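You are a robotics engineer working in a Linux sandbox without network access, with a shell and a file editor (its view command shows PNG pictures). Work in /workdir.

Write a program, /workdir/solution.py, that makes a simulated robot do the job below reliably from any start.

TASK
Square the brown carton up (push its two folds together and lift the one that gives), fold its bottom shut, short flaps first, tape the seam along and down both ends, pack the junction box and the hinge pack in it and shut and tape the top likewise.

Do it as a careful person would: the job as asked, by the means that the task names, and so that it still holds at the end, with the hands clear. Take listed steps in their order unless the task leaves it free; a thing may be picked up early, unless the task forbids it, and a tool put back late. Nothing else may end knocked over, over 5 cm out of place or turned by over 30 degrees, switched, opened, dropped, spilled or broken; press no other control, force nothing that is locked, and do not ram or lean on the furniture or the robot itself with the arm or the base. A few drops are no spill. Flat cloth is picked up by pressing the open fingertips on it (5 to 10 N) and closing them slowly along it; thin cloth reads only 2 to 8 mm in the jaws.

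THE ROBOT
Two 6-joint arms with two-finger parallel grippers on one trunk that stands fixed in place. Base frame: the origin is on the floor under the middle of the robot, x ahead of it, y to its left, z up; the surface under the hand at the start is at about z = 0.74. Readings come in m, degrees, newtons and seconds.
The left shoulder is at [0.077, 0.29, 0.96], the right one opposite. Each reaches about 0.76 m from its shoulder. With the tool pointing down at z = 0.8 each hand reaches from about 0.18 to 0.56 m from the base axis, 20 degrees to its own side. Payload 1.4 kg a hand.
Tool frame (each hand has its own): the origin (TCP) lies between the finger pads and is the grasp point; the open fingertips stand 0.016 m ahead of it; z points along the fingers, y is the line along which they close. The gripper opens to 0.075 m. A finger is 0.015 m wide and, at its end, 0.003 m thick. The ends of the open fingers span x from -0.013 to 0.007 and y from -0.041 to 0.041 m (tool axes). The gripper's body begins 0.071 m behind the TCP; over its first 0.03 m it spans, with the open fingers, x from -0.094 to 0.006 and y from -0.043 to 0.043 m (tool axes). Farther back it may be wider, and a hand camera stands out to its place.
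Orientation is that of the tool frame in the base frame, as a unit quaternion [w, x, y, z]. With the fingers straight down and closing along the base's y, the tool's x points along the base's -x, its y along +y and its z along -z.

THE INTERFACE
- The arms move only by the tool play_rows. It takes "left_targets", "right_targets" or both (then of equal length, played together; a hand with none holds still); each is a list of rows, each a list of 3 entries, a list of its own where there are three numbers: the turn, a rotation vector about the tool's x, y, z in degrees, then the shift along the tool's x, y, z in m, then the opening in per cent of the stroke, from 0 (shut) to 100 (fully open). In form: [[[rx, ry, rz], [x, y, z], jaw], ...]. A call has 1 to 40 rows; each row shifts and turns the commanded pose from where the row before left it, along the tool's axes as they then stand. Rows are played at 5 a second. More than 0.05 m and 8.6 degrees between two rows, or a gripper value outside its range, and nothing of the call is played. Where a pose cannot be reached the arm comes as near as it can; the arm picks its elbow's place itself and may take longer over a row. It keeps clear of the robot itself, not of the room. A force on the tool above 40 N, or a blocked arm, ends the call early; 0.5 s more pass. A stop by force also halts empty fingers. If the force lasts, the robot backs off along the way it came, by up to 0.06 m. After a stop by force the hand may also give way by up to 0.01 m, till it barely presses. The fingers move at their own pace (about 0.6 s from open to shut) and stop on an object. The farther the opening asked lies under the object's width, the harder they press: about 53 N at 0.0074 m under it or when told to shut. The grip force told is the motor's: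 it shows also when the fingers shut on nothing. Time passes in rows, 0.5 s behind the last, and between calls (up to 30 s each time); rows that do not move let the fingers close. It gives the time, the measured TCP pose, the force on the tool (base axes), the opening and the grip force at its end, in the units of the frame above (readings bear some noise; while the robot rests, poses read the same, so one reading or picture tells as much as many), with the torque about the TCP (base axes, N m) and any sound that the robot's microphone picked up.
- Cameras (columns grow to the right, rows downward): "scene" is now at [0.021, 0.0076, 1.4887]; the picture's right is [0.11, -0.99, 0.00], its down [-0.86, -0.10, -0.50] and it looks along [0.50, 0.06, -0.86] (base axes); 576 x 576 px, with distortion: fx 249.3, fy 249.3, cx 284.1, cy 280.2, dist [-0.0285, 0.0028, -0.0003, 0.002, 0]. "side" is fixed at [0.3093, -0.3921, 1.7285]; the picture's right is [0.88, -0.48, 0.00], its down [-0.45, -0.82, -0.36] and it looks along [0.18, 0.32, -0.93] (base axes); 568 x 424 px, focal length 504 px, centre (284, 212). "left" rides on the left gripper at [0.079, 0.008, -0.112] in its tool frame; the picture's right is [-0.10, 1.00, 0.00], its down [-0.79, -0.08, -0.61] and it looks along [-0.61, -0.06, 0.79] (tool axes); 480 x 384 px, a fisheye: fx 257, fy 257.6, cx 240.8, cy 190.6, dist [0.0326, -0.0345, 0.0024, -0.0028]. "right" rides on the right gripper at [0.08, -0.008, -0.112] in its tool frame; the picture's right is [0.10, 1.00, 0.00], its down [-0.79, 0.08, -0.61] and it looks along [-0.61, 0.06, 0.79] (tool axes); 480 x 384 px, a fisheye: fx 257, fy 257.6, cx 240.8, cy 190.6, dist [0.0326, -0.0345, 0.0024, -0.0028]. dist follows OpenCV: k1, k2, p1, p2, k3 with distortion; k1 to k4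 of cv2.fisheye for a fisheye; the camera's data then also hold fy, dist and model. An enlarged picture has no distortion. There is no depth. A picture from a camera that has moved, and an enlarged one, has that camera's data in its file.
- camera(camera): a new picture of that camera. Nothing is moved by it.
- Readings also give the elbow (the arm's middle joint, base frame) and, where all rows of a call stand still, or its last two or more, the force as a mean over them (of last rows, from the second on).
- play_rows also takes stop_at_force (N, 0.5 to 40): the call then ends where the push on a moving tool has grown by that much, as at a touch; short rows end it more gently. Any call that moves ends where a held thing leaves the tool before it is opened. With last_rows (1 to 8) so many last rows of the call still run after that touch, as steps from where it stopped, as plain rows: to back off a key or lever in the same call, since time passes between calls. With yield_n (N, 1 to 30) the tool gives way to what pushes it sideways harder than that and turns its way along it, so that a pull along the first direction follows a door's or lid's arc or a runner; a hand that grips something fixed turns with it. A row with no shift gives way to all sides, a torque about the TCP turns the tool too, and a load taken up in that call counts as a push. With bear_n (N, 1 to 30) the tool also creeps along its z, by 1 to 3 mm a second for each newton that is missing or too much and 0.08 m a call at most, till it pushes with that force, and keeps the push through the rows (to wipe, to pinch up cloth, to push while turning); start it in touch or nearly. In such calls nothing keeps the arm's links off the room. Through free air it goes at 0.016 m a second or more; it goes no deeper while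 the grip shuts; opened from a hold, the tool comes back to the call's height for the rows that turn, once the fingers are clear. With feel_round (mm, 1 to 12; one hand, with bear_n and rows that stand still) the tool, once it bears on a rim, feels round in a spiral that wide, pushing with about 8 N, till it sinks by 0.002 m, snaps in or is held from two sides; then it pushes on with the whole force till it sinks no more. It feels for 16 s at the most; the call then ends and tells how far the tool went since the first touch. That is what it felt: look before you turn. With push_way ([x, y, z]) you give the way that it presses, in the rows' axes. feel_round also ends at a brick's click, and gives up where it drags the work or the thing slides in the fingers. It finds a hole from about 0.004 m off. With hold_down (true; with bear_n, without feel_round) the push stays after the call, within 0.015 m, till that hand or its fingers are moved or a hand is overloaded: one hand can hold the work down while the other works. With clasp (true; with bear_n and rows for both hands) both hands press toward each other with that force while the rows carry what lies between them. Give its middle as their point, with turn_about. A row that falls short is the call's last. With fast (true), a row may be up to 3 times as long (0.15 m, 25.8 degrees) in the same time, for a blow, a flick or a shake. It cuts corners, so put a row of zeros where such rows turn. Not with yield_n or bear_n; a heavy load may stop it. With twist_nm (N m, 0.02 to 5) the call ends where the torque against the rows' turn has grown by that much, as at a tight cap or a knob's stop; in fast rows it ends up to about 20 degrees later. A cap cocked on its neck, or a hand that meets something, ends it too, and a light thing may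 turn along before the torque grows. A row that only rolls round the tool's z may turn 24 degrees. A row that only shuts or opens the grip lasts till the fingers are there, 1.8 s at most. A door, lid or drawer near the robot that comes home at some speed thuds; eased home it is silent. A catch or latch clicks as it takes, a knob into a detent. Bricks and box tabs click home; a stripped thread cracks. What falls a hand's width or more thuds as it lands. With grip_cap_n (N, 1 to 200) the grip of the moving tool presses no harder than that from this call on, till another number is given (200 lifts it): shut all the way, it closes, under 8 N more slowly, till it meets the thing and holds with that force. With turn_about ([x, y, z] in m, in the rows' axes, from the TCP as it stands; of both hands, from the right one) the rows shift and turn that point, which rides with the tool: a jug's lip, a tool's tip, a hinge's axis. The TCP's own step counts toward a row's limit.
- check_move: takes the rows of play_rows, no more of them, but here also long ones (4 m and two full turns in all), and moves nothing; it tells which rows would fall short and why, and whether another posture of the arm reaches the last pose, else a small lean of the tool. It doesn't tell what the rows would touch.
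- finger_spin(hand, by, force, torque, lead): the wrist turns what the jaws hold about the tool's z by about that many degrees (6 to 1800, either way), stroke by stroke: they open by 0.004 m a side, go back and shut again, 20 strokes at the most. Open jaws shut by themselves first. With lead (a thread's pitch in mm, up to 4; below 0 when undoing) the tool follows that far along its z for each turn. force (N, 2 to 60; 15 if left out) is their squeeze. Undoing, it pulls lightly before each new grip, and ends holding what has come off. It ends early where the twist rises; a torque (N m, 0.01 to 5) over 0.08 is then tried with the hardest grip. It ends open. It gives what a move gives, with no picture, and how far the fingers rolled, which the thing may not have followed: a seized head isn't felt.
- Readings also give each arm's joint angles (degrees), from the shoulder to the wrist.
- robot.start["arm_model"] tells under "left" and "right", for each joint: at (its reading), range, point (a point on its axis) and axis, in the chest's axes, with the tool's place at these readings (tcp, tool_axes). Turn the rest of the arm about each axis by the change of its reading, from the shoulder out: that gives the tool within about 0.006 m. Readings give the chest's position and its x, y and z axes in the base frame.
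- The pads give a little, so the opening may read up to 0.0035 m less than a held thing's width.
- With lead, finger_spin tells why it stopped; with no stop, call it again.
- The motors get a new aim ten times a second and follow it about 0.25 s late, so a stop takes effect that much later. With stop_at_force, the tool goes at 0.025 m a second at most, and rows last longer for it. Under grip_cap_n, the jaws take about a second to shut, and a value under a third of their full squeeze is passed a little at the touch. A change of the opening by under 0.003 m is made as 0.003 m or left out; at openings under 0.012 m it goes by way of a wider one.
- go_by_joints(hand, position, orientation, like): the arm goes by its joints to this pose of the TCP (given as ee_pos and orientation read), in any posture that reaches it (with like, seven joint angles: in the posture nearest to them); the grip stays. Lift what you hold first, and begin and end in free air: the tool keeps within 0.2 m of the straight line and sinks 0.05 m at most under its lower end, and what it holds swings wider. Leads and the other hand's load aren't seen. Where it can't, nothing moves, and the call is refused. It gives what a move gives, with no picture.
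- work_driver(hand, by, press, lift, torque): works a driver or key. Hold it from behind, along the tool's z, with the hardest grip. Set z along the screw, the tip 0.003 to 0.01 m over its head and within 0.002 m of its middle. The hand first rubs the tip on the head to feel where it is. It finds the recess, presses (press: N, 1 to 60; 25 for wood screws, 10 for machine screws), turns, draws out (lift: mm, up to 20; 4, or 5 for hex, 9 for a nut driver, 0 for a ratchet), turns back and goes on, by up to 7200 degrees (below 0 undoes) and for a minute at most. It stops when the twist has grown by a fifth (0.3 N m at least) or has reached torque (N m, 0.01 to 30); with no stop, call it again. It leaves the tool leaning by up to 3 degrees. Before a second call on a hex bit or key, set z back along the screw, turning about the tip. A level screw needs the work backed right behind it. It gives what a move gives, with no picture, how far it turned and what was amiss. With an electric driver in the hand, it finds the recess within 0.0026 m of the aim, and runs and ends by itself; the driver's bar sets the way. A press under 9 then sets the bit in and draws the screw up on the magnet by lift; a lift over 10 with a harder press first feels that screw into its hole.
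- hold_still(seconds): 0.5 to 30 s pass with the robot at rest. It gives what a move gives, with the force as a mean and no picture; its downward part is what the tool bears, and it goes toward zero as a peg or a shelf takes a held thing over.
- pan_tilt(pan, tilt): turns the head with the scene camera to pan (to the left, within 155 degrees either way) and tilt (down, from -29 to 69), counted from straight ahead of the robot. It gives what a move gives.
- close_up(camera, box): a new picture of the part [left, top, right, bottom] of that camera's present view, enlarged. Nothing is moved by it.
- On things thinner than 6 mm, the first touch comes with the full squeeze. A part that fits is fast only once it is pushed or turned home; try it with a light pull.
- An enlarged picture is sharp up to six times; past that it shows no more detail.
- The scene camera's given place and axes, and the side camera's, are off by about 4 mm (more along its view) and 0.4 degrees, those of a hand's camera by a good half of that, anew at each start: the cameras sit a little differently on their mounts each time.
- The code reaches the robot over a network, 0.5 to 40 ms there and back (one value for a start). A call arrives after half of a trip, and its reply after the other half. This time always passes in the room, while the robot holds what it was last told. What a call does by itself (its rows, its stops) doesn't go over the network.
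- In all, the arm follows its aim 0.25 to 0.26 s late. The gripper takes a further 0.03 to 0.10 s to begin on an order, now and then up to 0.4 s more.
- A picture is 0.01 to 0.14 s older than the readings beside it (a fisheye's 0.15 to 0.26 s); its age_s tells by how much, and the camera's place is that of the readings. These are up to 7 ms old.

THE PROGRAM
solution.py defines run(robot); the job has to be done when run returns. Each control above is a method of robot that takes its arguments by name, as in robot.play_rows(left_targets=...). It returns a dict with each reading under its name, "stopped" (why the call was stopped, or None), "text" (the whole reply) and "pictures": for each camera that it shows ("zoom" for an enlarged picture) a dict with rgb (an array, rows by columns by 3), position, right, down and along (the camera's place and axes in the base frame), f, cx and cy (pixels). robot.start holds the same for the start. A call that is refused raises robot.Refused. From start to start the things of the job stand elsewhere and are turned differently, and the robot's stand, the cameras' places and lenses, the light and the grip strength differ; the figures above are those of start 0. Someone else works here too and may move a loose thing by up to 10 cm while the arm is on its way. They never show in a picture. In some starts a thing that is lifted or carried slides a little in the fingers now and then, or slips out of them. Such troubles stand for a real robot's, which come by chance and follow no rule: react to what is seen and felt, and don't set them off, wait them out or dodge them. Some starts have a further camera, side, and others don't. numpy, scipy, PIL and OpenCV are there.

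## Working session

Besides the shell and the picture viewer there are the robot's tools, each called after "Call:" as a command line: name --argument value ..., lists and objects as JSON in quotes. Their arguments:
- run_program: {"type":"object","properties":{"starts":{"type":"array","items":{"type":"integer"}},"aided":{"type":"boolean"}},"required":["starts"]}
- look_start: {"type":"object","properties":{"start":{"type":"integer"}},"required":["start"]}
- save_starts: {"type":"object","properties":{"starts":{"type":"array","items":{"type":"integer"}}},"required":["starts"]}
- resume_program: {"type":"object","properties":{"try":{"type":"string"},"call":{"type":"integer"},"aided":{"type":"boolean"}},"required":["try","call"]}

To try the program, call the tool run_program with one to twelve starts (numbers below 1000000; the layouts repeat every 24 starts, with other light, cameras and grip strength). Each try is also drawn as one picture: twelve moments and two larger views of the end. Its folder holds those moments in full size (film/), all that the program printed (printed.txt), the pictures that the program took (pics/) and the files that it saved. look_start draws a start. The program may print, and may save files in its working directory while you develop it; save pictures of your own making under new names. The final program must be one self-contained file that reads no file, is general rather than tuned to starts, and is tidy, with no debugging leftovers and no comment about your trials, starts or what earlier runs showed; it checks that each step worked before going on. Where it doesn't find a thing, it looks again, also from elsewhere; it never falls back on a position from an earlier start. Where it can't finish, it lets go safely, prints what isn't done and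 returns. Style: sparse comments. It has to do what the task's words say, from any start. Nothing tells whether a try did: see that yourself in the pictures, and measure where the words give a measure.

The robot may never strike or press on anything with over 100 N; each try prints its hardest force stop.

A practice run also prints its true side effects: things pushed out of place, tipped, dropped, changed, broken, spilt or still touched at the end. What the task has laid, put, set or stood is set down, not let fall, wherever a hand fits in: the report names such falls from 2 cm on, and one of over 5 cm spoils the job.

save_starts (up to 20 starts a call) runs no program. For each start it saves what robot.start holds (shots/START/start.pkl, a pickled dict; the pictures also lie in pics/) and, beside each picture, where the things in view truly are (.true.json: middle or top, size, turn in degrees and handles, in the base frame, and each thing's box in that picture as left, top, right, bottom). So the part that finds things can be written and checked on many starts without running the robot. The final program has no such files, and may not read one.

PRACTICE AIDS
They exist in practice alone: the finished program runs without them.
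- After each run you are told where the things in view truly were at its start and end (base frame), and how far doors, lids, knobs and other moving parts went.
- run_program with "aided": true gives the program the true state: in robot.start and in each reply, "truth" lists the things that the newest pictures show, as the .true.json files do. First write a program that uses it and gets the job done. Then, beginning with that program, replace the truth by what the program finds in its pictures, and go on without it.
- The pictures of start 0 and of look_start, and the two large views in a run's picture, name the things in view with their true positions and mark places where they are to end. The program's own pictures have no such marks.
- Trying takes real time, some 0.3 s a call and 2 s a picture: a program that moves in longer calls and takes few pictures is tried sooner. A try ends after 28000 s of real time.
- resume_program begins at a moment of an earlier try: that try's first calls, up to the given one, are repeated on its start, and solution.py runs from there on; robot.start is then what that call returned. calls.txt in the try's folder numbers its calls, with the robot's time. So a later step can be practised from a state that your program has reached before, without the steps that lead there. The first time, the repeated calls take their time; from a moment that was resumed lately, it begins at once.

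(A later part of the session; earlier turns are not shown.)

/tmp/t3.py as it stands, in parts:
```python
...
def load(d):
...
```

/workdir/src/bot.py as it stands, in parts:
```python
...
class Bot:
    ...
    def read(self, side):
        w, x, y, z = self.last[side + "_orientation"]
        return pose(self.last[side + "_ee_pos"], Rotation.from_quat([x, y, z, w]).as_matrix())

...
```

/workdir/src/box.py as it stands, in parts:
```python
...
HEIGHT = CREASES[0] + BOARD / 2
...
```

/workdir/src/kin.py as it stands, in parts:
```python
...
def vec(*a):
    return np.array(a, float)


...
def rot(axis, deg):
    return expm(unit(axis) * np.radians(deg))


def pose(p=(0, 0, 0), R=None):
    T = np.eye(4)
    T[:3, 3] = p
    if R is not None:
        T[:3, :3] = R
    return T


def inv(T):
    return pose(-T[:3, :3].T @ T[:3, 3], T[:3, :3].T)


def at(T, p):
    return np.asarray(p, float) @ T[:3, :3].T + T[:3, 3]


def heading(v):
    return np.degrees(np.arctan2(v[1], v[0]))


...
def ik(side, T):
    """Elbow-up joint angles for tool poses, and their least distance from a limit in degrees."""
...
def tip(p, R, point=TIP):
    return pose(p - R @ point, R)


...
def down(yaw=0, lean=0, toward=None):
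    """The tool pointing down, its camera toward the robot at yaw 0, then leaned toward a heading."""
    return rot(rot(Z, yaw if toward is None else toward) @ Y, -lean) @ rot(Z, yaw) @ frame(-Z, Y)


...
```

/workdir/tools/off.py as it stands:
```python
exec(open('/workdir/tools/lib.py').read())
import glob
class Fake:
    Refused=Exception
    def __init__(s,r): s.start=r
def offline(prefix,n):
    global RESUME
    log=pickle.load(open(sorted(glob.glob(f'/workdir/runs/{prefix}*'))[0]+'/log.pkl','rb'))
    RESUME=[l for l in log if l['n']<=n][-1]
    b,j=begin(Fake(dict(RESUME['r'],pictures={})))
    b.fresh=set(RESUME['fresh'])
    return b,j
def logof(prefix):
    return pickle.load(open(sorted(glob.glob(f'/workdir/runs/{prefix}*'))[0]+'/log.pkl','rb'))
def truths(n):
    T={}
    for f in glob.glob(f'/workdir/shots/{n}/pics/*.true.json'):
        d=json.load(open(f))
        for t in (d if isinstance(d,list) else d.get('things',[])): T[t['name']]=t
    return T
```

```bash
cd /workdir && cat src/dev.py && for f in exp/e55.py exp/e49.py exp/e50.py tools/dry.py tools/mk.py tools/last.sh; do echo "#### $f"; cat $f; done
```

```text
import copy, pickle, time, os, json
np.set_printoptions(precision=4, suppress=True, linewidth=200)


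class Counter:
    def __init__(self, robot, n):
        self._r, self.n, self.start, self.Refused = robot, n, robot.start, robot.Refused

    def __getattr__(self, name):
        f = getattr(self._r, name)
        def call(**k):
            self.n += 1
            return f(**k)
        return call


class Dev(Bot):
    job = None

    def __init__(self, robot):
        st = globals().get("RESUME")
        Bot.__init__(self, Counter(robot, st["n"] if st else 0))
        self.log, self.truth, self.cams = [], {}, {}
        if st:
            self.cmd = {s: np.array(v) for s, v in st["cmd"].items()}
            self.sent = {s: np.array(v) for s, v in st["sent"].items()}
            self.drag = {s: np.array(v) for s, v in st["drag"].items()}
            self.jaw = st["jaw"]
            self.truth = st["truth"]
            self.errors, self.load = {s: np.r_[v, np.zeros(12)][:18] for s, v in st["offset"].items()}, st["load"]
        self.note(robot.start)

    def note(self, r):
        self.fresh = set()
        for t in r.get("truth", []) or []:
            n = t["name"].replace("brown carton ", "")
            self.truth[n] = t
            self.fresh.add(n)

    def after(self):
        self.note(self.last)
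        self.log.append(dict(n=self.robot.n, offset=dict(self.errors), load=dict(self.load), job=copy.deepcopy({k: v for k, v in vars(self.job).items() if k not in ("bot", "robot", "top")}) if self.job else None, cmd={s: T.tolist() for s, T in self.cmd.items()}, sent={s: T.tolist() for s, T in self.sent.items()}, drag={s: T.tolist() for s, T in self.drag.items()}, jaw=dict(self.jaw), truth=dict(self.truth), fresh=list(self.fresh),
                             r={k: v for k, v in self.last.items() if k not in ("pictures", "truth")}))
        pickle.dump(self.log, open("log.pkl", "wb"))
        extra = [l for l in self.last["text"].split("\n") if not re.match(r"(left|right)[_ ](ee_pos|orientation|force|mean force|torque|opening|finger_force|joint|elbow)|chest|head|clock|stopped in|stops so far", l)]
        if extra:
            print(*[e.replace("heard: ", "*") for e in extra], end=" ")

    def show(self, tag, *sides):
        print(f"[{self.robot.n}] {tag}", end="")
        for s in sides:
            M, C = self.hand(s), self.cmd[s]
            print(f" {s[0].upper()}: p", M[:3, 3].round(3), "dp", ((M[:3, 3] - C[:3, 3]) * 1000).round(0).astype(int),
                  "F", self.force(s).round(0).astype(int), "op", round(self.opening(s) * 1000, 1), end="")
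        print()

    def carton(self):
        T = self.truth
        f = lambda n: (("%d" if n in self.fresh else "(%d)") % T[n]["now"]) if n in T else "?"
        c = T.get("inside", {})
        print("     walls", f("left wall"), f("right wall"), f("back wall"), "| bot LRFB", *[f(s + " bottom flap") for s in ("left", "right", "front", "back")],
              "| top", *[f(s + " top flap") for s in ("left", "right", "front", "back")], "|", c.get("top"), c.get("yaw"),
              *([T["brown carton"]["centre"], T["brown carton"]["tilt"]] if "brown carton" in self.fresh else []))

    def zoom(self, cam, P, size):
        if cam not in self.cams or cam in SIDES:
            self.cams[cam] = {k: v for k, v in self.robot.camera(camera=cam)["pictures"][cam].items()}
        c = self.cams[cam]
        u = project(c, P)
        h = size / 2 * c["f"] / ((np.asarray(P) - c["position"]) @ c["along"])
        H, W = c["rgb"].shape[:2]
        box = [max(0, u[0] - h), max(0, u[1] - h), min(W, u[0] + h), min(H, u[1] + h)]
        try:
            r = self.robot.close_up(camera=cam, box=[int(round(v)) for v in box])
        except self.robot.Refused as e:
            print("zoom refused", e); return
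        self.note(r)
        r["pictures"]["zoom"]["rgb"]
        return r["pictures"]["zoom"]

    def head(self, P):
        d = np.asarray(P) - vec(0, 0, 1.5)
        self.last = self.robot.pan_tilt(pan=float(np.degrees(np.arctan2(d[1], d[0]))), tilt=float(min(68, np.degrees(np.arctan2(-d[2], np.hypot(*d[:2]))))))
        self.cams.pop("scene", None)
        self.after()


def quiet(fn):
    """Sends the prints to out.txt."""
    def run(robot):
        import contextlib, traceback
        with open("out.txt", "w") as f, contextlib.redirect_stdout(f):
            try:
                fn(robot)
            except Exception:
                traceback.print_exc(file=f)
    return run


def flat(b):
    c=b.truth["inside"]; z=b.truth["junction box"]["foot_top_z"][0]
    return pose([c["top"][0],c["top"][1],z],rot(Z,c["yaw"]))@pose([0,0.0397,0]), c["yaw"]


def gunframe(b):
    g = b.truth["red tape gun"]
    return pose(g["handles"][0], rot(Z, g["yaw"]))


def guntruth(b):
    g = b.truth["red tape gun"]; h = vec(*g["handles"][0]); d = vec(*g["centre"]) - h
    R0 = b.read("right")[:3, :3] @ (b.job.H[:3, :3] if hasattr(b.job, "H") else np.array([[0, 0, -1], [0, 1, 0], [1, 0, 0.0]]))
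    def err(w):
        R = expm(w) @ R0
        return np.r_[(R @ vec(0.0933, 0.0173, 0) - d) * 10, R[2, 2] - np.cos(np.radians(g["tilt"])), w * 0.02]
    return pose(h, expm(least_squares(err, np.zeros(3)).x) @ R0)


WALLS = ("front", "right", "back", "left")


def cartontruth(b):
    T = b.truth
    th = [T[n]["now"] if n != "back wall" else 180 - T[n]["now"] for n in ("left wall", "right wall", "back wall") if n in b.fresh] or [getattr(b, "th", 2 if "left wall" not in T else T["left wall"]["now"])]
    b.th = th = th[0]
    names = ["brown carton"] + [w + " wall" for w in WALLS[1:]] + [w + e for e in (" bottom flap", " top flap") for w in WALLS]
    flaps = vec(*[T[n]["now"] if n in T else 0 for n in names[4:]])
    A, B = [], []
    for n, (P, half) in zip(names, boards(th, flaps)):
        if n in b.fresh:
            A.append(P[:3, 3]); B.append(T[n]["centre"])
            if "pivot" in T[n] and "flap" in n:
                A.append(at(P, Y * FLAP / 2 * (1 if "bottom" in n else -1))); B.append(T[n]["pivot"])
    if "inside" in b.fresh:
        A.append(vec(-arc(SHORT / 2, th)[0], -0.0397, 0)); B.append(T["inside"]["top"])
    c = T.get("brown carton") or T["inside"]
    K = T.get("K")
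    if K is None:
        K = pose(T["inside"]["top"], rot(Z, c["yaw"])) @ pose(Y * 0.0397)
    if len(A) > 1:
        A, B = np.array(A), np.array(B)
        K = nudged(K, least_squares(lambda d: np.r_[(at(nudged(K, d), A) - B).ravel(), d * 0.002], np.zeros(6)).x)
    T["K"] = K
    return K, th, flaps


class Aided(Work):
    flipped, hybrid = False, True

    def zoom(self, point, size):
        close = self.robot.close_up
        def spy(**k):
            r = close(**k); self.bot.note(r); return r
        self.robot.close_up = spy
        try: return Work.zoom(self, point, size)
        finally: del self.robot.close_up

    def look(self, point, size):
        global CAM
        CAM = Work.look(self, point, size)
        return CAM

    def see(self, *beliefs):
        beliefs = beliefs or [self.carton]
        K, a, f = Work.see(self, *beliefs)
        if not self.bot.truth:
            print(f"[{self.robot.n}] see", K[:2, 3].round(3), round(heading(K[:3, 0])), round(a), f[4:].round()); return K, a, f
        T, th, g = self.truly()
        pickle.dump(dict(cam={k: v for k, v in CAM.items() if k not in ("shade", *TINTS)}, wood=self.wood, leaflet=self.leaflet, z=self.z, beliefs=beliefs, truth=(T, th, g), fresh=self.bot.fresh), open(f"see{self.robot.n:03}.pkl", "wb"))
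        print(re.sub(" +", " ", f"[{self.robot.n}] see {K[:2, 3].round(3)} {heading(K[:3, 0]):.0f} err {((K - T)[:3, 3] * 1000).round().astype(int)} {np.degrees(logm(K[:3, :3] @ T[:3, :3].T)).round().astype(int)} a {a:.0f}/{th:.0f} f {f[4:].round().astype(int)}/{g[4:].round().astype(int)}"))
        if self.hybrid:
            self.carton = K, a, g
        return self.carton

    def truly(self):
        K, a, f = cartontruth(self.bot)
        alike = [(K, a, f), (K @ pose(R=rot(Z, 180)), 180 - a, f[[4, 7, 6, 5, 0, 3, 2, 1]])]
        alike += [(K @ pose((0, 0, arc(SHORT, a)[1] - SHORT), rot(Y, 180)), a, f[[2, 3, 0, 1, 6, 7, 4, 5]]) for K, a, f in alike]
        return max(alike, key=lambda c: (c[0][:3, :3] * self.carton[0][:3, :3]).sum())


def begin(robot):
    b = Dev(robot)
    j = Aided(b)
    b.job = j
    if "RESUME" in globals():
        vars(j).update(RESUME["job"])
    def st(tag, *sides):
        if not b.truth: return print(f"[{b.robot.n}] {tag}", *[f"{b.opening(h) * 1000:.1f}" for h in sides])
        K, th, f = cartontruth(b)
        s = f"[{b.robot.n}] {tag} K{K[:3, 3].round(3)} ypr{Rotation.from_matrix(K[:3, :3]).as_euler('ZYX', True).round().astype(int)} th {th:.0f} " + (f"FRBL {f.round().astype(int)}" if abs(f - getattr(b, "f0", 999)).max() > 2.5 else "")
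        if "FRBL" in s: b.f0 = f
        for h in sides:
            s += f" {h[0].upper()}{(at(inv(K) @ b.hand(h), TIP) * 1000).round().astype(int)} F{b.force(h).round().astype(int)} o{b.opening(h) * 1000:.1f}"
        print(re.sub(r"\[ +", "[", re.sub(" +", " ", s)))
    def snap(size=0.45, cam="side", P=None):
        b.zoom(cam if cam != "side" or "side" in robot.start["pictures"] else "scene", cartontruth(b)[0][:3, 3] if P is None else P, size)
    globals().update(st=st, snap=snap)
    return b, j
GROL = vec(0.2345, -0.0335, 0)


def GR(h, a):
    x = vec(np.cos(np.radians(a)), 0, -np.sin(np.radians(a))); y = vec(-x[2], 0, x[0])
    return rot(Z, h) @ np.column_stack([x, y, np.cross(x, y)])


def gst(b, tag):
    G = guntruth(b); K, th, f = cartontruth(b)
    K = b.job.truly()[0]; I = lambda v: " ".join(str(int(round(x))) for x in np.ravel(v))
    print(b.robot.n, tag, "K", I(K[:2, 3] * 1000), I(heading(K[:3, 0])), "roller", I((at(inv(K) @ G, GROL) - Y * HEIGHT) * 1000), "hat", I([np.degrees(np.arctan2(G[0, 2], -G[1, 2])), np.degrees(np.arctan2(-G[2, 0], G[2, 1])), b.truth["red tape gun"]["tilt"]]), "F", I(b.force("right")),
          "" if "red tape gun" in b.fresh else "STALE")



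def gs(b, e):
    G = guntruth(b); K = b.job.truly()[0]; I = lambda v: " ".join(str(int(round(x))) for x in np.ravel(v))
    print("(" + I((at(inv(K) @ G, GROL) - Y * HEIGHT) * 1000), "|", I(e) + ")", end="")

#### exp/e55.py

def run(robot):
    b,j=begin(robot)
    try:
        j.survey()
        j.spot=j.choose_spot(); print("spot",j.spot)
        j.square()
        j.carton=upended(*j.carton)
        j.stand(*j.carton,j.spot+X*0.015,(-108,-100,-115))
        j.shut()
        b.grip("right",50)
    finally:
        robot.pan_tilt(pan=120,tilt=0)
#### exp/e49.py

def run(robot):
    b,j=begin(robot)
    G=j.gun()
    for half in (0,1):
        j.take_gun(j.around(*j.see()))
        j.tape(j.see()[0])
        j.lay_gun(G)
        b.go("left",shifted(b.hand("left"),Z*0.08)); st("free")
        snap(0.4,"scene")
        if half==0:
            K,a,f=j.turn(vec(0.45,-0.03,0),180)
            j.straddle(K,a,f); j.press(K)
#### exp/e50.py

def run(robot):
    b,j=begin(robot)
    K,a,f=j.see()
    K,a,f=j.turn(vec(0.45,0.02,0),-177-heading(K[:3,0]))
    j.topple(K,a,f)
    j.flipped=False
    j.stand(*j.see(),vec(0.48,-0.03,j.z),(-55,-45,-35))
    for name,far in (("hinge pack",-1),("junction box",1)):
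        j.pack(name,far); snap(0.4,"scene")
        t=b.truth[name]; print(name,(at(inv(j.see()[0]),t["centre"])*1000).round(),t["yaw"],t["tilt"])
    K,a,f=j.see()
    j.drag=2
    K,a,f=j.turn(vec(0.48,-0.03,0),-108-heading(K[:3,0]))
    snap(0.4,"scene")
#### tools/dry.py
"""dry.py exp layouts...: kinematic dry run"""
exec(open('/workdir/tools/data.py').read())
import sys,io,contextlib,traceback
LAY=pickle.load(open('/workdir/tools/layouts.pkl','rb'))
class Ideal:
    Refused=Exception
    def __init__(s): s.T={k:PARK[k].copy() for k in SIDES}; s.j={k:100 for k in SIDES}; s.t=0; s.start=s.reply()
    def reply(s):
        r=dict(stopped=None,text='',pictures={},clock=s.t)
        for k in SIDES:
            x,y,z,w=Rotation.from_matrix(s.T[k][:3,:3]).as_quat()
            r.update({k+'_ee_pos':s.T[k][:3,3],k+'_orientation':[w,x,y,z],k+'_force':[0,0,0],k+'_opening':max(s.j[k]*0.00075,{18:0.052,6:0.022}.get(getattr(s,'cap',0),0.022 if getattr(s,'gun',0) and k=='right' else 0.003))})
        return r
    def play_rows(s,**a):
        s.cap=a.get('grip_cap_n',getattr(s,'cap',0)); s.gun=(getattr(s,'gun',0) or s.cap==6) and not s.j['right']
        for k in SIDES:
            for w,p,s.j[k] in a.get(k+'_targets',[]): s.T[k]=s.T[k]@pose(p,expm(np.radians(w)))
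        s.t+=0.5+0.2*max(len(a.get(k+'_targets',[])) for k in SIDES)
        return s.reply()
    def hold_still(s,**k): return s.reply()
    pan_tilt=hold_still
friction=lambda q:np.zeros(6)
Dev.after=lambda s:None
class Aided(Work):
    def survey(self):
        vars(self).update(copy.deepcopy(LAY[NOW])); self.gun_place=self.G
        if SPOT: self.choose_spot=lambda:vec(*SPOT,self.z)
    def good(self,name): return self.things[name]
    def gun(self): return self.G
    def see(self,*beliefs):
        K,angle,flaps=(beliefs or [self.carton])[0]
        if K[1, 0] > 0 and K[2, 1] > 0.7: K, flaps = K @ pose(R=rot(Y, 180)), flaps[[2, 3, 0, 1, 6, 7, 4, 5]]
        self.carton=K,angle,flaps; return self.carton
    def glance(self,side): return dict(placed(dict(rgb=np.zeros((9,9,3)),f=1,cx=4,cy=4),pose((0,0,9),down())),**{k:np.zeros((9,9),np.float32) for k in TINTS})
    def there(self,*a): return True
    def taped(self,*a): return True
    def in_hand(self,*a): pass
    def inside(self,name): return np.linalg.norm(self.things[name][0][:2,3]-self.carton[0][:2,3])<0.08
_b=begin
def begin(r):
    global BOT
    b,j=_b(r); BOT=b; globals().update(st=lambda *a:0,snap=lambda *a:0,gst=lambda *a:0,gs=lambda *a:0); return b,j
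exec(open(sys.argv[1]).read())
for a in sys.argv[2:]:
    NOW,*SPOT=eval(a+','); f=io.StringIO(); t=time.time(); R=Ideal()
    with contextlib.redirect_stdout(f):
        try: run(R)
        except Exception: print(traceback.format_exc()[-400:])
    print(a,f"{R.t:.0f}s cpu {time.time()-t:.0f}:",re.sub(' +',' ',f.getvalue().replace('\n',' | ')))
#### tools/mk.py
#!/usr/bin/env python3
"""mk.py exp.py [run_dir call]: builds solution.py for an experiment"""
import sys,pickle,glob
src=''.join(open(f'/workdir/src/{n}.py').read() for n in ('kin','eye','box','plan','bot','job','work','dev'))
if len(sys.argv)>2:
    d=sorted(glob.glob(f'/workdir/runs/{sys.argv[2]}*'))[0]
    log=pickle.load(open(d+'/log.pkl','rb')); n=int(sys.argv[3])
    e=dict([l for l in log if l['n']<=n][-1],n=n,r=None)
    src+='\nRESUME=pickle.loads(%r)\n'%pickle.dumps(e)
open('/workdir/solution.py','w').write(src+open(sys.argv[1]).read()+'\nrun=quiet(run)\n')
#### tools/last.sh
#!/bin/bash
# last.sh [cols] [height] [n]: prints the newest try's output and makes v/a.png of its last n zooms
d=$(ls -d /workdir/runs/* | tail -1); echo $d; cut -c1-260 $d/out.txt
ls $d/pics/*zoom.png >/dev/null 2>&1 && python3 /workdir/tools/mont.py /workdir/v/a.png ${1:-4} ${2:-360} $(ls $d/pics/*zoom.png | tail -${3:-${1:-4}})
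```

```bash
cd /workdir && cat src/eye.py tools/data.py
```

```text
def view(cam):
    return pose(cam["position"], frame(cam["along"], cam["down"]))


def placed(cam, T):
    return dict(cam, position=T[:3, 3], right=T[:3, 0], down=T[:3, 1], along=T[:3, 2])


def project(cam, P):
    x, y, z = np.moveaxis(at(inv(view(cam)), P), -1, 0)
    if cam.get("model") == "fisheye":
        r = np.hypot(x, y) + 1e-12
        t = np.minimum(np.arctan2(r, z), 1.3)
        s = t * np.polyval([*cam["dist"][::-1], 1], t * t) / r
        x, y = x * s, y * s
    else:
        x, y = x / z, y / z
        if "dist" in cam:
            k1, k2, p1, p2, k3 = cam["dist"]
            r = x * x + y * y
            s = np.polyval([k3, k2, k1, 1], r)
            x, y = x * s + 2 * p1 * x * y + p2 * (r + 2 * x * x), y * s + p1 * (r + 2 * y * y) + 2 * p2 * x * y
    return np.stack([cam["cx"] + cam["f"] * x, cam["cy"] + cam.get("fy", cam["f"]) * y], -1) - 0.5


def sample(cam, P, image=None):
    """The picture's colours at a grid of points, and where it shows them."""
    uv = project(cam, P).astype(np.float32)
    image = cam["rgb"] if image is None else image
    h, w = image.shape[:2]
    seen = (uv[..., 0] > 1) & (uv[..., 0] < w - 2) & (uv[..., 1] > 1) & (uv[..., 1] < h - 2)
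    if cam.get("model") == "fisheye":
        seen &= np.hypot(uv[..., 0] - cam["cx"], uv[..., 1] - cam["cy"]) < cam["f"]
    return cv2.remap(image, uv[..., 0], uv[..., 1], cv2.INTER_LINEAR, borderMode=cv2.BORDER_REPLICATE), seen


CELL = 0.00125
CORNER = vec(0.1, -0.85)


def grid(z):
    x, y = np.meshgrid(CORNER[0] + CELL * np.arange(680), CORNER[1] + CELL * np.arange(1120), indexing="ij")
    return np.stack([x, y, np.full_like(x, z)], -1)


def mosaic(cams, z):
    G = grid(z)
    top = np.zeros(G.shape, np.uint8)
    for cam in cams:
        image, seen = sample(cam, G)
        top[seen] = image[seen]
    return top


def grain(rgb):
    g = np.log(rgb.astype(np.float32).sum(-1) + 20)
    return np.clip(cv2.GaussianBlur(g, (0, 0), 1.2) - cv2.GaussianBlur(g, (0, 0), 5), -0.08, 0.08)


def nudged(T, d):
    return pose(T[:3, 3] + d[:3], expm(d[3:6]) @ T[:3, :3])


def locate(cam, top, z, usable, reaches=(44, 8, 3)):
    """Matches a hand picture to the table's grain: the camera as it truly stands, table points and their pixels."""
    G, ref, half = grid(z), grain(top), 16
    for reach in reaches:
        image, seen = sample(cam, G)
        ray = G - cam["position"]
        seen &= np.linalg.norm(ray, axis=-1) < 2.2 * abs(ray[0, 0, 2])
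        good = cv2.erode((seen & usable).astype(np.uint8), np.ones((2 * half, 2 * half), np.uint8))
        mine, m = grain(image), half + reach
        a, b = [], []
        for i in range(m, G.shape[0] - m, 14):
            for j in range(m, G.shape[1] - m, 14):
                if not good[i, j]:
                    continue
                score = cv2.matchTemplate(ref[i - m:i + m + 1, j - m:j + m + 1], mine[i - half:i + half + 1, j - half:j + half + 1], cv2.TM_CCOEFF_NORMED)
                p, q = np.unravel_index(score.argmax(), score.shape)
                if score[p, q] > (0.55 if reach > 10 else 0.75) and 0 < p < 2 * reach and 0 < q < 2 * reach:
                    peak = [(s[2] - s[0]) / (4 * s[1] - 2 * s[0] - 2 * s[2] + 1e-9) for s in (score[p - 1:p + 2, q], score[p, q - 1:q + 2])]
                    a.append(G[i, j])
                    b.append(G[i, j] + CELL * vec(p - reach + peak[0], q - reach + peak[1], 0))
        if len(a) < 15:
            return None
        a, b = np.array(a), np.array(b)
        keep = cv2.findHomography(a[:, :2] * 1000, b[:, :2] * 1000, cv2.RANSAC, 3 if reach > 10 else 1.2)[1].ravel() > 0
        if keep.sum() < 15:
            return None
        points, pixels, V = b[keep], project(cam, a[keep]), view(cam)
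        fit = least_squares(lambda d: np.r_[(project(placed(cam, nudged(V, d)), points) - pixels).ravel(), d[:3] * 50, d[3:] * 10], np.zeros(6), loss="soft_l1")
        cam = placed(cam, nudged(V, fit.x))
    return cam, points, pixels


def truer(side, q, arm):
    """The tool's true pose at read joint angles; arm holds the joints' offsets and a shift and a warp of the wrist's place."""
    T = fk(side, q + arm[:6] + droop(q))
    return shifted(T, arm[6:9] + arm[9:18].reshape(3, 3) @ (at(T, -TCP) - BASE[side] - AMID))


def joints(side, T, arm):
    wrist = at(T, -TCP) - BASE[side] - AMID
    q, margin = ik(side, shifted(T, np.linalg.solve(np.eye(3) + arm[9:18].reshape(3, 3), wrist - arm[6:9]) - wrist))
    return q - arm[:6] - droop(q - arm[:6]), margin


def calibrate(scene, z, shots, doubt):
    """Fits the scene camera's place, the table's height, each arm's errors and its camera's mount to matched pictures."""
    arms = [np.r_[k * vec(0.012, 0.012, 0.02, 0.05, 0.04, 0.05), [0.003 * k * k] * 3, [0.006 * k * k] * 9, [0.002] * 3, [0.004] * 3] for k in doubt]
    spread = np.r_[[0.004] * 3, [0.007] * 3, 0.01, *arms, ([0.0008] * 3 + [0.003] * 3) * len(shots)]

    def errors(x, side, q, mount, cam, points, pixels):
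        eye, some = scene["position"] + x[:3], slice(None, None, len(points) // 30 + 1)
        ray = (points[some] - scene["position"]) @ expm(x[3:6]).T
        T = nudged(truer(side, q, x[7:]), x[31:]) @ nudged(mount, x[25:])
        return (project(placed(cam, T), eye + ray * (z + x[6] - eye[2]) / ray[:, 2:]) - pixels[some]).ravel() / 0.35

    x = np.zeros(len(spread))
    for n in range(5):
        H, g = np.diag(spread ** -2), x / spread ** 2
        for i, shot in enumerate(shots):
            mine = np.r_[:7, 7 + 24 * SIDES.index(shot[0]) + np.arange(24), 55 + 6 * i + np.arange(6)]
            r = errors(x[mine], *shot)
            J = np.array([errors(x[mine] + d, *shot) - r for d in np.eye(len(mine)) * 1e-6]) / 1e-6
            weighed = J / np.hypot(1, r / 3 * (n > 1))
            H[np.ix_(mine, mine)] += weighed @ J.T
            g[mine] += weighed @ r
        x -= np.linalg.solve(H, g)
    return placed(scene, nudged(view(scene), x)), z + x[6], dict(left=x[7:31], right=x[31:55])


TINTS = dict(wood=(0, 0), card=(0.045, 0.14), tape=(0.29, 0.62), red=(0.93, -0.03), grey=(-0.11, -0.125), blue=(-0.3, -0.38))


def tint(rgb):
    return -np.diff(np.log(cv2.GaussianBlur(rgb.astype(np.float32), (0, 0), 1.3) + 3))


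def shade(rgb):
    return np.dstack([tint(rgb), np.log(cv2.GaussianBlur(rgb.sum(-1, dtype=np.float32), (0, 0), 0.8) + 20) / 5])


def commonest(tints):
    tints = tints.reshape(-1, 2)
    mode = np.median(tints, 0)
    for _ in range(6):
        mode = np.median(tints[np.linalg.norm(tints - mode, axis=1) < 0.06], 0)
    return mode


def kinds(rgb, wood):
    """Masks of the stuffs in a picture, told by their tint against the bench's."""
    nearest = np.linalg.norm((tint(rgb) - wood)[..., None, :] - np.float32(list(TINTS.values())), axis=-1).argmin(-1)
    return {name: np.float32(nearest == i) for i, name in enumerate(TINTS)}


def front_edge(top, stuff, start):
    """The first long step along the bench's grain on the way from start to the robot; its x points into the bench."""
    bare = (cv2.erode(stuff["wood"], np.ones((25, 25))) > 0) & (grid(0)[..., 0] > start[0] - 0.1)
    dx, dy = np.gradient(grain(top))
    yaws = np.degrees(np.angle(((dx + 1j * dy)[bare] ** 2).sum())) / 2 + np.arange(-3, 3.1, 0.5)
    back, shades, steps = np.arange(0, 0.45, 0.002), np.dstack([shade(cv2.medianBlur(top, 9)), stuff["grey"]]), []
    lattice = np.stack(np.broadcast_arrays(-back[:, None], np.linspace(-0.4, 0.45, 120), 0), -1)
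    for yaw in yaws:
        i, j = np.moveaxis(np.float32((at(pose(start, rot(Z, yaw)), lattice)[..., :2] - CORNER) / CELL), -1, 0)
        strip = cv2.remap(shades, j, i, cv2.INTER_NEAREST)
        steps.append(np.percentile(np.linalg.norm((strip[6:] - strip[:-6])[..., :3], axis=-1) + 0.04 * strip[6:, :, 3], 30, axis=1))
    first = np.argmax(np.max(steps, 0) > 0.035)
    return pose(start, rot(Z, yaws[np.array(steps)[:, first:first + 3].sum(1).argmax()])) @ pose(-X * back[first + 6])


def cover(cam, shapes):
    mask = np.zeros(cam["rgb"].shape[:2], np.uint8)
    for points in shapes:
        cv2.fillConvexPoly(mask, cv2.convexHull(np.int32(project(cam, points) * 16)), 1, shift=4)
    return mask


def covered(cam, shapes, weight):
    mask = cover(cam, shapes)
    return cv2.mean(weight, mask)[0] * cv2.countNonZero(mask)


def contrast(cam, ring):
    """How plainly the picture changes across a chain of edges, from 0 to 1."""
    ends = project(cam, ring)
    along = np.diff(ends, axis=0)[:, None]
    across = along[..., ::-1] * (2, -2) / np.linalg.norm(along, axis=-1, keepdims=True)
    spots = ends[:-1, None] + along * np.linspace(0.05, 0.95, 20)[:, None]
    a, b = (cv2.remap(cam["shade"], np.float32(spots + k * across), None, cv2.INTER_LINEAR, borderMode=cv2.BORDER_REPLICATE) for k in (1, -1))
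    return np.tanh(np.linalg.norm(a - b, axis=-1) / 0.15).mean()


def lifted(cam, pixel, z):
    ray = view(cam)[:3, :3] @ ((pixel[0] + 0.5 - cam["cx"]) / cam["f"], (pixel[1] + 0.5 - cam["cy"]) / cam["f"], 1)
    return cam["position"] + ray * (z - cam["position"][2]) / ray[2]


def climb(score, x, steps):
    simplex = np.r_[np.zeros((1, len(x))), np.eye(len(x))]
    fit = minimize(lambda d: -score(x + d * steps), simplex[0], method="Nelder-Mead", options=dict(initial_simplex=simplex, xatol=0.03, fatol=np.inf))
    return -fit.fun, x + fit.x * steps


def seek(cam, score, clue, middle, size, yaws, tries=1):
    """The x, y and yaw with the best score, for a thing whose middle lies near the densest places of the clue."""
    wide = size * cam["f"] / 0.8
    density, starts = cv2.blur(cv2.blur(clue, (int(wide),) * 2, borderType=cv2.BORDER_CONSTANT), (int(wide / 2),) * 2), []
    for _ in range(tries):
        pixel = cv2.minMaxLoc(density)[3]
        cv2.circle(density, pixel, int(wide / 2), 0, -1)
        starts += [vec(*(lifted(cam, pixel, middle[2]) - rot(Z, yaw) @ middle)[:2], yaw) for yaw in yaws]
    steps = vec(0.012, 0.012, 8)
    best = max((climb(score, x, steps) for x in sorted(starts, key=score)[-3:]), key=lambda found: found[0])
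    return climb(score, best[1], -steps / 3)
exec(open('/workdir/tools/off.py').read())
from PIL import Image
def loadcam(f):
    c={k:np.array(v) if isinstance(v,list) else v for k,v in json.load(open(f[:-4]+'.json')).items()}
    c['rgb']=np.array(Image.open(f).convert('RGB')); return c
def first(s):
    """scene + zooms with parked hands, table height, truth"""
    d=f'/workdir/runs/092_start{s}/pics/'
    sc=loadcam(sorted(glob.glob(d+'*scene.png'))[-1])
    cams=[sc]+[placed({k:c[k] for k in ('rgb','f','cx','cy')},view(sc)) for c in map(loadcam,sorted(glob.glob(d+'*zoom.png')))]
    T=truths(s); return cams,T['junction box']['foot_top_z'][0],T
S12=(0,1,3,6,7,8,12,13,16,18,22,23)
def show(ims,cols=3,w=1800,out='/workdir/v/a.png'):
    ims=[np.dstack([i]*3) if i.ndim==2 else i for i in ims]; ims=[np.clip(i,0,255).astype(np.uint8) for i in ims]
    ims=[cv2.resize(i,ims[0].shape[1::-1]) for i in ims]
    ims+= [ims[0]*0]*(-len(ims)%cols)
    M=np.vstack([np.hstack(ims[i:i+cols]) for i in range(0,len(ims),cols)])
    Image.fromarray(M).resize((w,int(M.shape[0]*w/M.shape[1])),Image.LANCZOS).save(out)
```

```bash
cd /workdir && cat > /tmp/t1.py <<'E'
exec(open('/workdir/tools/data.py').read())
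LAY=pickle.load(open('/workdir/tools/layouts.pkl','rb'))
for spot in ((0.475,-0.04),(0.515,-0.07),(0.515,-0.01),(0.53,-0.03),(0.385,0)):
  for yaw in (-108,-98):
    K=pose((*spot,0.74+0.1132),rot(Z,yaw)@rot(X,90))
    print(spot,yaw,end=': ')
    for off in (22,30,38):
        print(off,[int(min(ik('left',tip(at(K,(u,HEIGHT+h,0)),down(yaw+off,lean),vec(0.006,0,0.016)))[1] for u,h in ((-0.068,0.08),(-0.068,0),(-0.025,0)))) for lean in (40,50,58,65)],end=' ')
    print()
for s in range(24):
    L=LAY[s]; print(s,L['bench'][:2,3].round(2),round(heading(L['bench'][:3,0])),'edge at y=-0.04',round(0.5-at(inv(L['bench']),(0.5,-0.04,0))[0],3),'leaf',round(0.5-at(inv(L['foot']),(0.5,-0.04,0))[0],3),L['foot'][1,3].round(2),'flat',L['carton'][0][:2,3].round(2),round(heading(L['carton'][0][:3,0])),'gun',L['G'][:2,3].round(2),round(heading(L['G'][:3,0])))
E
python3 /tmp/t1.py; python3 tools/mk.py exp/e55.py
```

```text
(0.475, -0.04) -108: 22 [5, 18, 29, 30] 30 [12, 28, 41, 36] 38 [18, 37, 48, 43] 
(0.475, -0.04) -98: 22 [19, 35, 43, 38] 30 [25, 43, 50, 46] 38 [29, 50, 58, 54] 
(0.515, -0.07) -108: 22 [-15, -1, 9, 20] 30 [-8, 8, 21, 33] 38 [-1, 16, 31, 44] 
(0.515, -0.07) -98: 22 [-1, 15, 29, 39] 30 [4, 23, 38, 47] 38 [9, 29, 46, 56] 
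(0.515, -0.01) -108: 22 [-7, 3, 12, 21] 30 [0, 14, 26, 32] 38 [6, 23, 37, 39] 
(0.515, -0.01) -98: 22 [6, 21, 34, 34] 30 [13, 30, 45, 41] 38 [18, 38, 53, 49] 
(0.53, -0.03) -108: 22 [-16, -4, 5, 14] 30 [-8, 6, 18, 29] 38 [-1, 15, 29, 41] 
(0.53, -0.03) -98: 22 [-1, 13, 26, 35] 30 [4, 22, 37, 43] 38 [10, 29, 45, 51] 
(0.385, 0) -108: 22 [31, 41, 36, 29] 30 [38, 48, 41, 35] 38 [44, 54, 47, 40] 
(0.385, 0) -98: 22 [40, 50, 43, 37] 30 [46, 51, 43, 36] 38 [49, 47, 39, 32] 
0 [0.38 0.42] -8 edge at y=-0.04 0.316 leaf 0.718 -0.17 flat [ 0.45 -0.19] -97 gun [ 0.39 -0.45] -24
1 [0.31 0.35] 14 edge at y=-0.04 0.414 leaf 0.819 -0.1 flat [ 0.66 -0.19] -9 gun [ 0.64 -0.47] 8
2 [0.39 0.43] -11 edge at y=-0.04 0.304 leaf 0.383 -0.56 flat [ 0.45 -0.18] -91 gun [ 0.33 -0.53] 11
3 [0.34 0.42] 0 edge at y=-0.04 0.345 leaf 0.737 -0.06 flat [ 0.53 -0.19] -80 gun [ 0.47 -0.5 ] -12
4 [0.51 0.17] 6 edge at y=-0.04 0.527 leaf 0.729 -0.36 flat [ 0.53 -0.14] -59 gun [ 0.46 -0.37] -9
5 [0.36 0.4 ] -5 edge at y=-0.04 0.314 leaf 0.514 -0.49 flat [ 0.44 -0.21] -101 gun [ 0.34 -0.54] -1
6 [0.48 0.34] -14 edge at y=-0.04 0.388 leaf 0.819 -0.36 flat [ 0.5  -0.29] -124 gun [ 0.36 -0.62] -14
7 [0.45 0.28] -13 edge at y=-0.04 0.375 leaf 0.758 -0.38 flat [ 0.48 -0.34] -92 gun [ 0.36 -0.66] -18
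8 [0.15 0.5 ] 14 edge at y=-0.04 0.29 leaf 0.737 0.09 flat [0.47 0.08] -33 gun [ 0.5  -0.33] 28
9 [0.33 0.5 ] -2 edge at y=-0.04 0.313 leaf 0.689 -0.09 flat [ 0.48 -0.11] -104 gun [ 0.43 -0.5 ] 9
10 [0.2 0.5] 9 edge at y=-0.04 0.288 leaf 0.736 -0.06 flat [ 0.49 -0.08] -84 gun [ 0.46 -0.43] 6
11 [0.32 0.35] -9 edge at y=-0.04 0.261 leaf 0.64 -0.22 flat [ 0.33 -0.31] -115 gun [ 0.28 -0.58] -24
12 [0.45 0.41] -10 edge at y=-0.04 0.374 leaf 0.778 -0.2 flat [ 0.51 -0.24] -120 gun [ 0.42 -0.52] 1
13 [0.31 0.37] -1 edge at y=-0.04 0.306 leaf 0.701 -0.11 flat [ 0.54 -0.24] -68 gun [ 0.43 -0.53] -8
14 [0.23 0.41] 5 edge at y=-0.04 0.271 leaf 0.571 -0.16 flat [ 0.46 -0.25] -112 gun [ 0.45 -0.56] 20
15 [0.38 0.42] -8 edge at y=-0.04 0.324 leaf 0.524 -0.46 flat [ 0.47 -0.21] -87 gun [ 0.35 -0.5 ] -13
16 [0.45 0.27] -7 edge at y=-0.04 0.411 leaf 0.834 -0.34 flat [ 0.55 -0.36] -68 gun [ 0.44 -0.64] 2
17 [0.28 0.49] 0 edge at y=-0.04 0.276 leaf 0.549 -0.07 flat [ 0.5  -0.22] -88 gun [ 0.42 -0.56] 24
18 [0.26 0.41] -8 edge at y=-0.04 0.201 leaf 0.575 -0.2 flat [ 0.37 -0.16] -71 gun [ 0.22 -0.5 ] 1
19 [0.2  0.14] 11 edge at y=-0.04 0.235 leaf 0.673 -0.04 flat [ 0.39 -0.09] -95 gun [ 0.42 -0.52] 30
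20 [0.47 0.42] -14 edge at y=-0.04 0.363 leaf 0.341 -0.59 flat [ 0.51 -0.19] -121 gun [ 0.36 -0.54] -14
21 [0.14 0.45] 7 edge at y=-0.04 0.208 leaf 0.547 -0.11 flat [ 0.38 -0.14] -122 gun [ 0.35 -0.49] -24
22 [0.43 0.5 ] -14 edge at y=-0.04 0.307 leaf 0.722 -0.14 flat [ 0.48 -0.18] -38 gun [ 0.32 -0.48] 1
23 [0.42 0.34] -14 edge at y=-0.04 0.324 leaf 0.69 -0.27 flat [ 0.46 -0.23] -75 gun [ 0.27 -0.68] 9
```

Call:
run_program --starts '[0]' --aided true

```text
start 0: the program ran to its end; ended at 383 s after 200 calls; force stops 0; side effects: none; picture: runs/096_start0/film.png
truly, at the start (base frame, m): junction box middle [0.461, 0.146, 0.761], turned 44.0 degrees; brown carton inside top [0.42, -0.111, 0.813], turned -97.0 degrees; hinge pack middle [0.564, 0.109, 0.757], turned 101.0 degrees; red tape gun middle [0.483, -0.47, 0.769], turned -24.0 degrees; brown carton left bottom flap middle [0.386, -0.077, 0.748], turned to 0.0 degrees (shut 90.0, open 0.0); brown carton right bottom flap middle [0.361, -0.275, 0.744], turned to -0.0 degrees (shut 90.0, open 0.0); brown carton front bottom flap middle [0.378, -0.106, 0.741], turned to 0.0 degrees (shut 90.0, open 0.0); brown carton right wall middle [0.438, -0.285, 0.744], turned to 2.0 degrees (shut 90.0, open 0.0); brown carton left wall middle [0.463, -0.086, 0.748], turned to 2.0 degrees (shut 90.0, open 0.0); brown carton back bottom flap middle [0.361, -0.245, 0.75], turned to 0.0 degrees (shut 90.0, open 0.0); brown carton back wall middle [0.442, -0.255, 0.75], turned to 178.0 degrees (shut 90.0, open 0.0); brown carton back top flap middle [0.522, -0.265, 0.75], turned to 0.0 degrees (shut 90.0, open 0.0); brown carton left top flap middle [0.54, -0.096, 0.748], turned to 0.0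 degrees (shut 90.0, open 0.0); brown carton front top flap middle [0.54, -0.126, 0.741], turned to 0.0 degrees (shut 90.0, open 0.0)
truly, at the end (base frame, m): brown carton middle [0.491, -0.061, 0.741], turned -72.0 degrees; junction box middle [0.515, 0.279, 0.761], turned -2.0 degrees; brown carton inside top [0.453, -0.073, 0.813], turned -72.0 degrees; hinge pack middle [0.612, 0.161, 0.757], turned 165.0 degrees; brown carton back bottom flap middle [0.456, -0.219, 0.751], turned to -1.1 degrees (shut 90.0, open 0.0); brown carton right bottom flap middle [0.468, -0.247, 0.744], turned to -0.0 degrees (shut 90.0, open 0.0); brown carton back wall middle [0.533, -0.194, 0.75], turned to 178.0 degrees (shut 90.0, open 0.0); brown carton front bottom flap middle [0.413, -0.086, 0.741], turned to 0.1 degrees (shut 90.0, open 0.0); brown carton left bottom flap middle [0.408, -0.056, 0.747], turned to 0.3 degrees (shut 90.0, open 0.0); brown carton left wall middle [0.482, -0.032, 0.748], turned to 2.0 degrees (shut 90.0, open 0.0); brown carton back top flap middle [0.611, -0.17, 0.75], turned to 0.5 degrees (shut 90.0, open 0.0); brown carton front top flap middle [0.568, -0.037, 0.741], turned to 0.1 degrees (shut 90.0, open 0.0); brown carton left top flap middle [0.556, -0.009, 0.748], turned to 0.0 degrees (shut 90.0, open 0.0); red tape gun middle [0.483, -0.47, 0.769], turned -24.0 degrees; leaflet middle [0.822, -0.161, 0.872], turned -84.0 degrees
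truly, parts that move: brown carton left bottom flap turns from 90 (shut) to 0 (open) degrees: 0 at the start, 0 to 0.4 on the way, 0.3 at the end; brown carton right bottom flap turns from 90 (shut) to 0 (open) degrees: -0 at the start, -0 to -0 on the way, -0 at the end; brown carton front bottom flap turns from 90 (shut) to 0 (open) degrees: 0 at the start, 0 to 0.1 on the way, 0.1 at the end; brown carton right wall turns from 90 (shut) to 0 (open) degrees: 2 at the start, 2 to 2 on the way, 2 at the end; brown carton left wall turns from 90 (shut) to 0 (open) degrees: 2 at the start, 2 to 2 on the way, 2 at the end; brown carton back bottom flap turns from 90 (shut) to 0 (open) degrees: 0 at the start, -4.3 to 0.5 on the way, -1.1 at the end; brown carton back wall turns from 90 (shut) to 0 (open) degrees: 178 at the start, 178 to 178 on the way, 178 at the end; brown carton back top flap turns from 90 (shut) to 0 (open) degrees: 0 at the start, 0 to 0.5 on the way, 0.5 at the end
```

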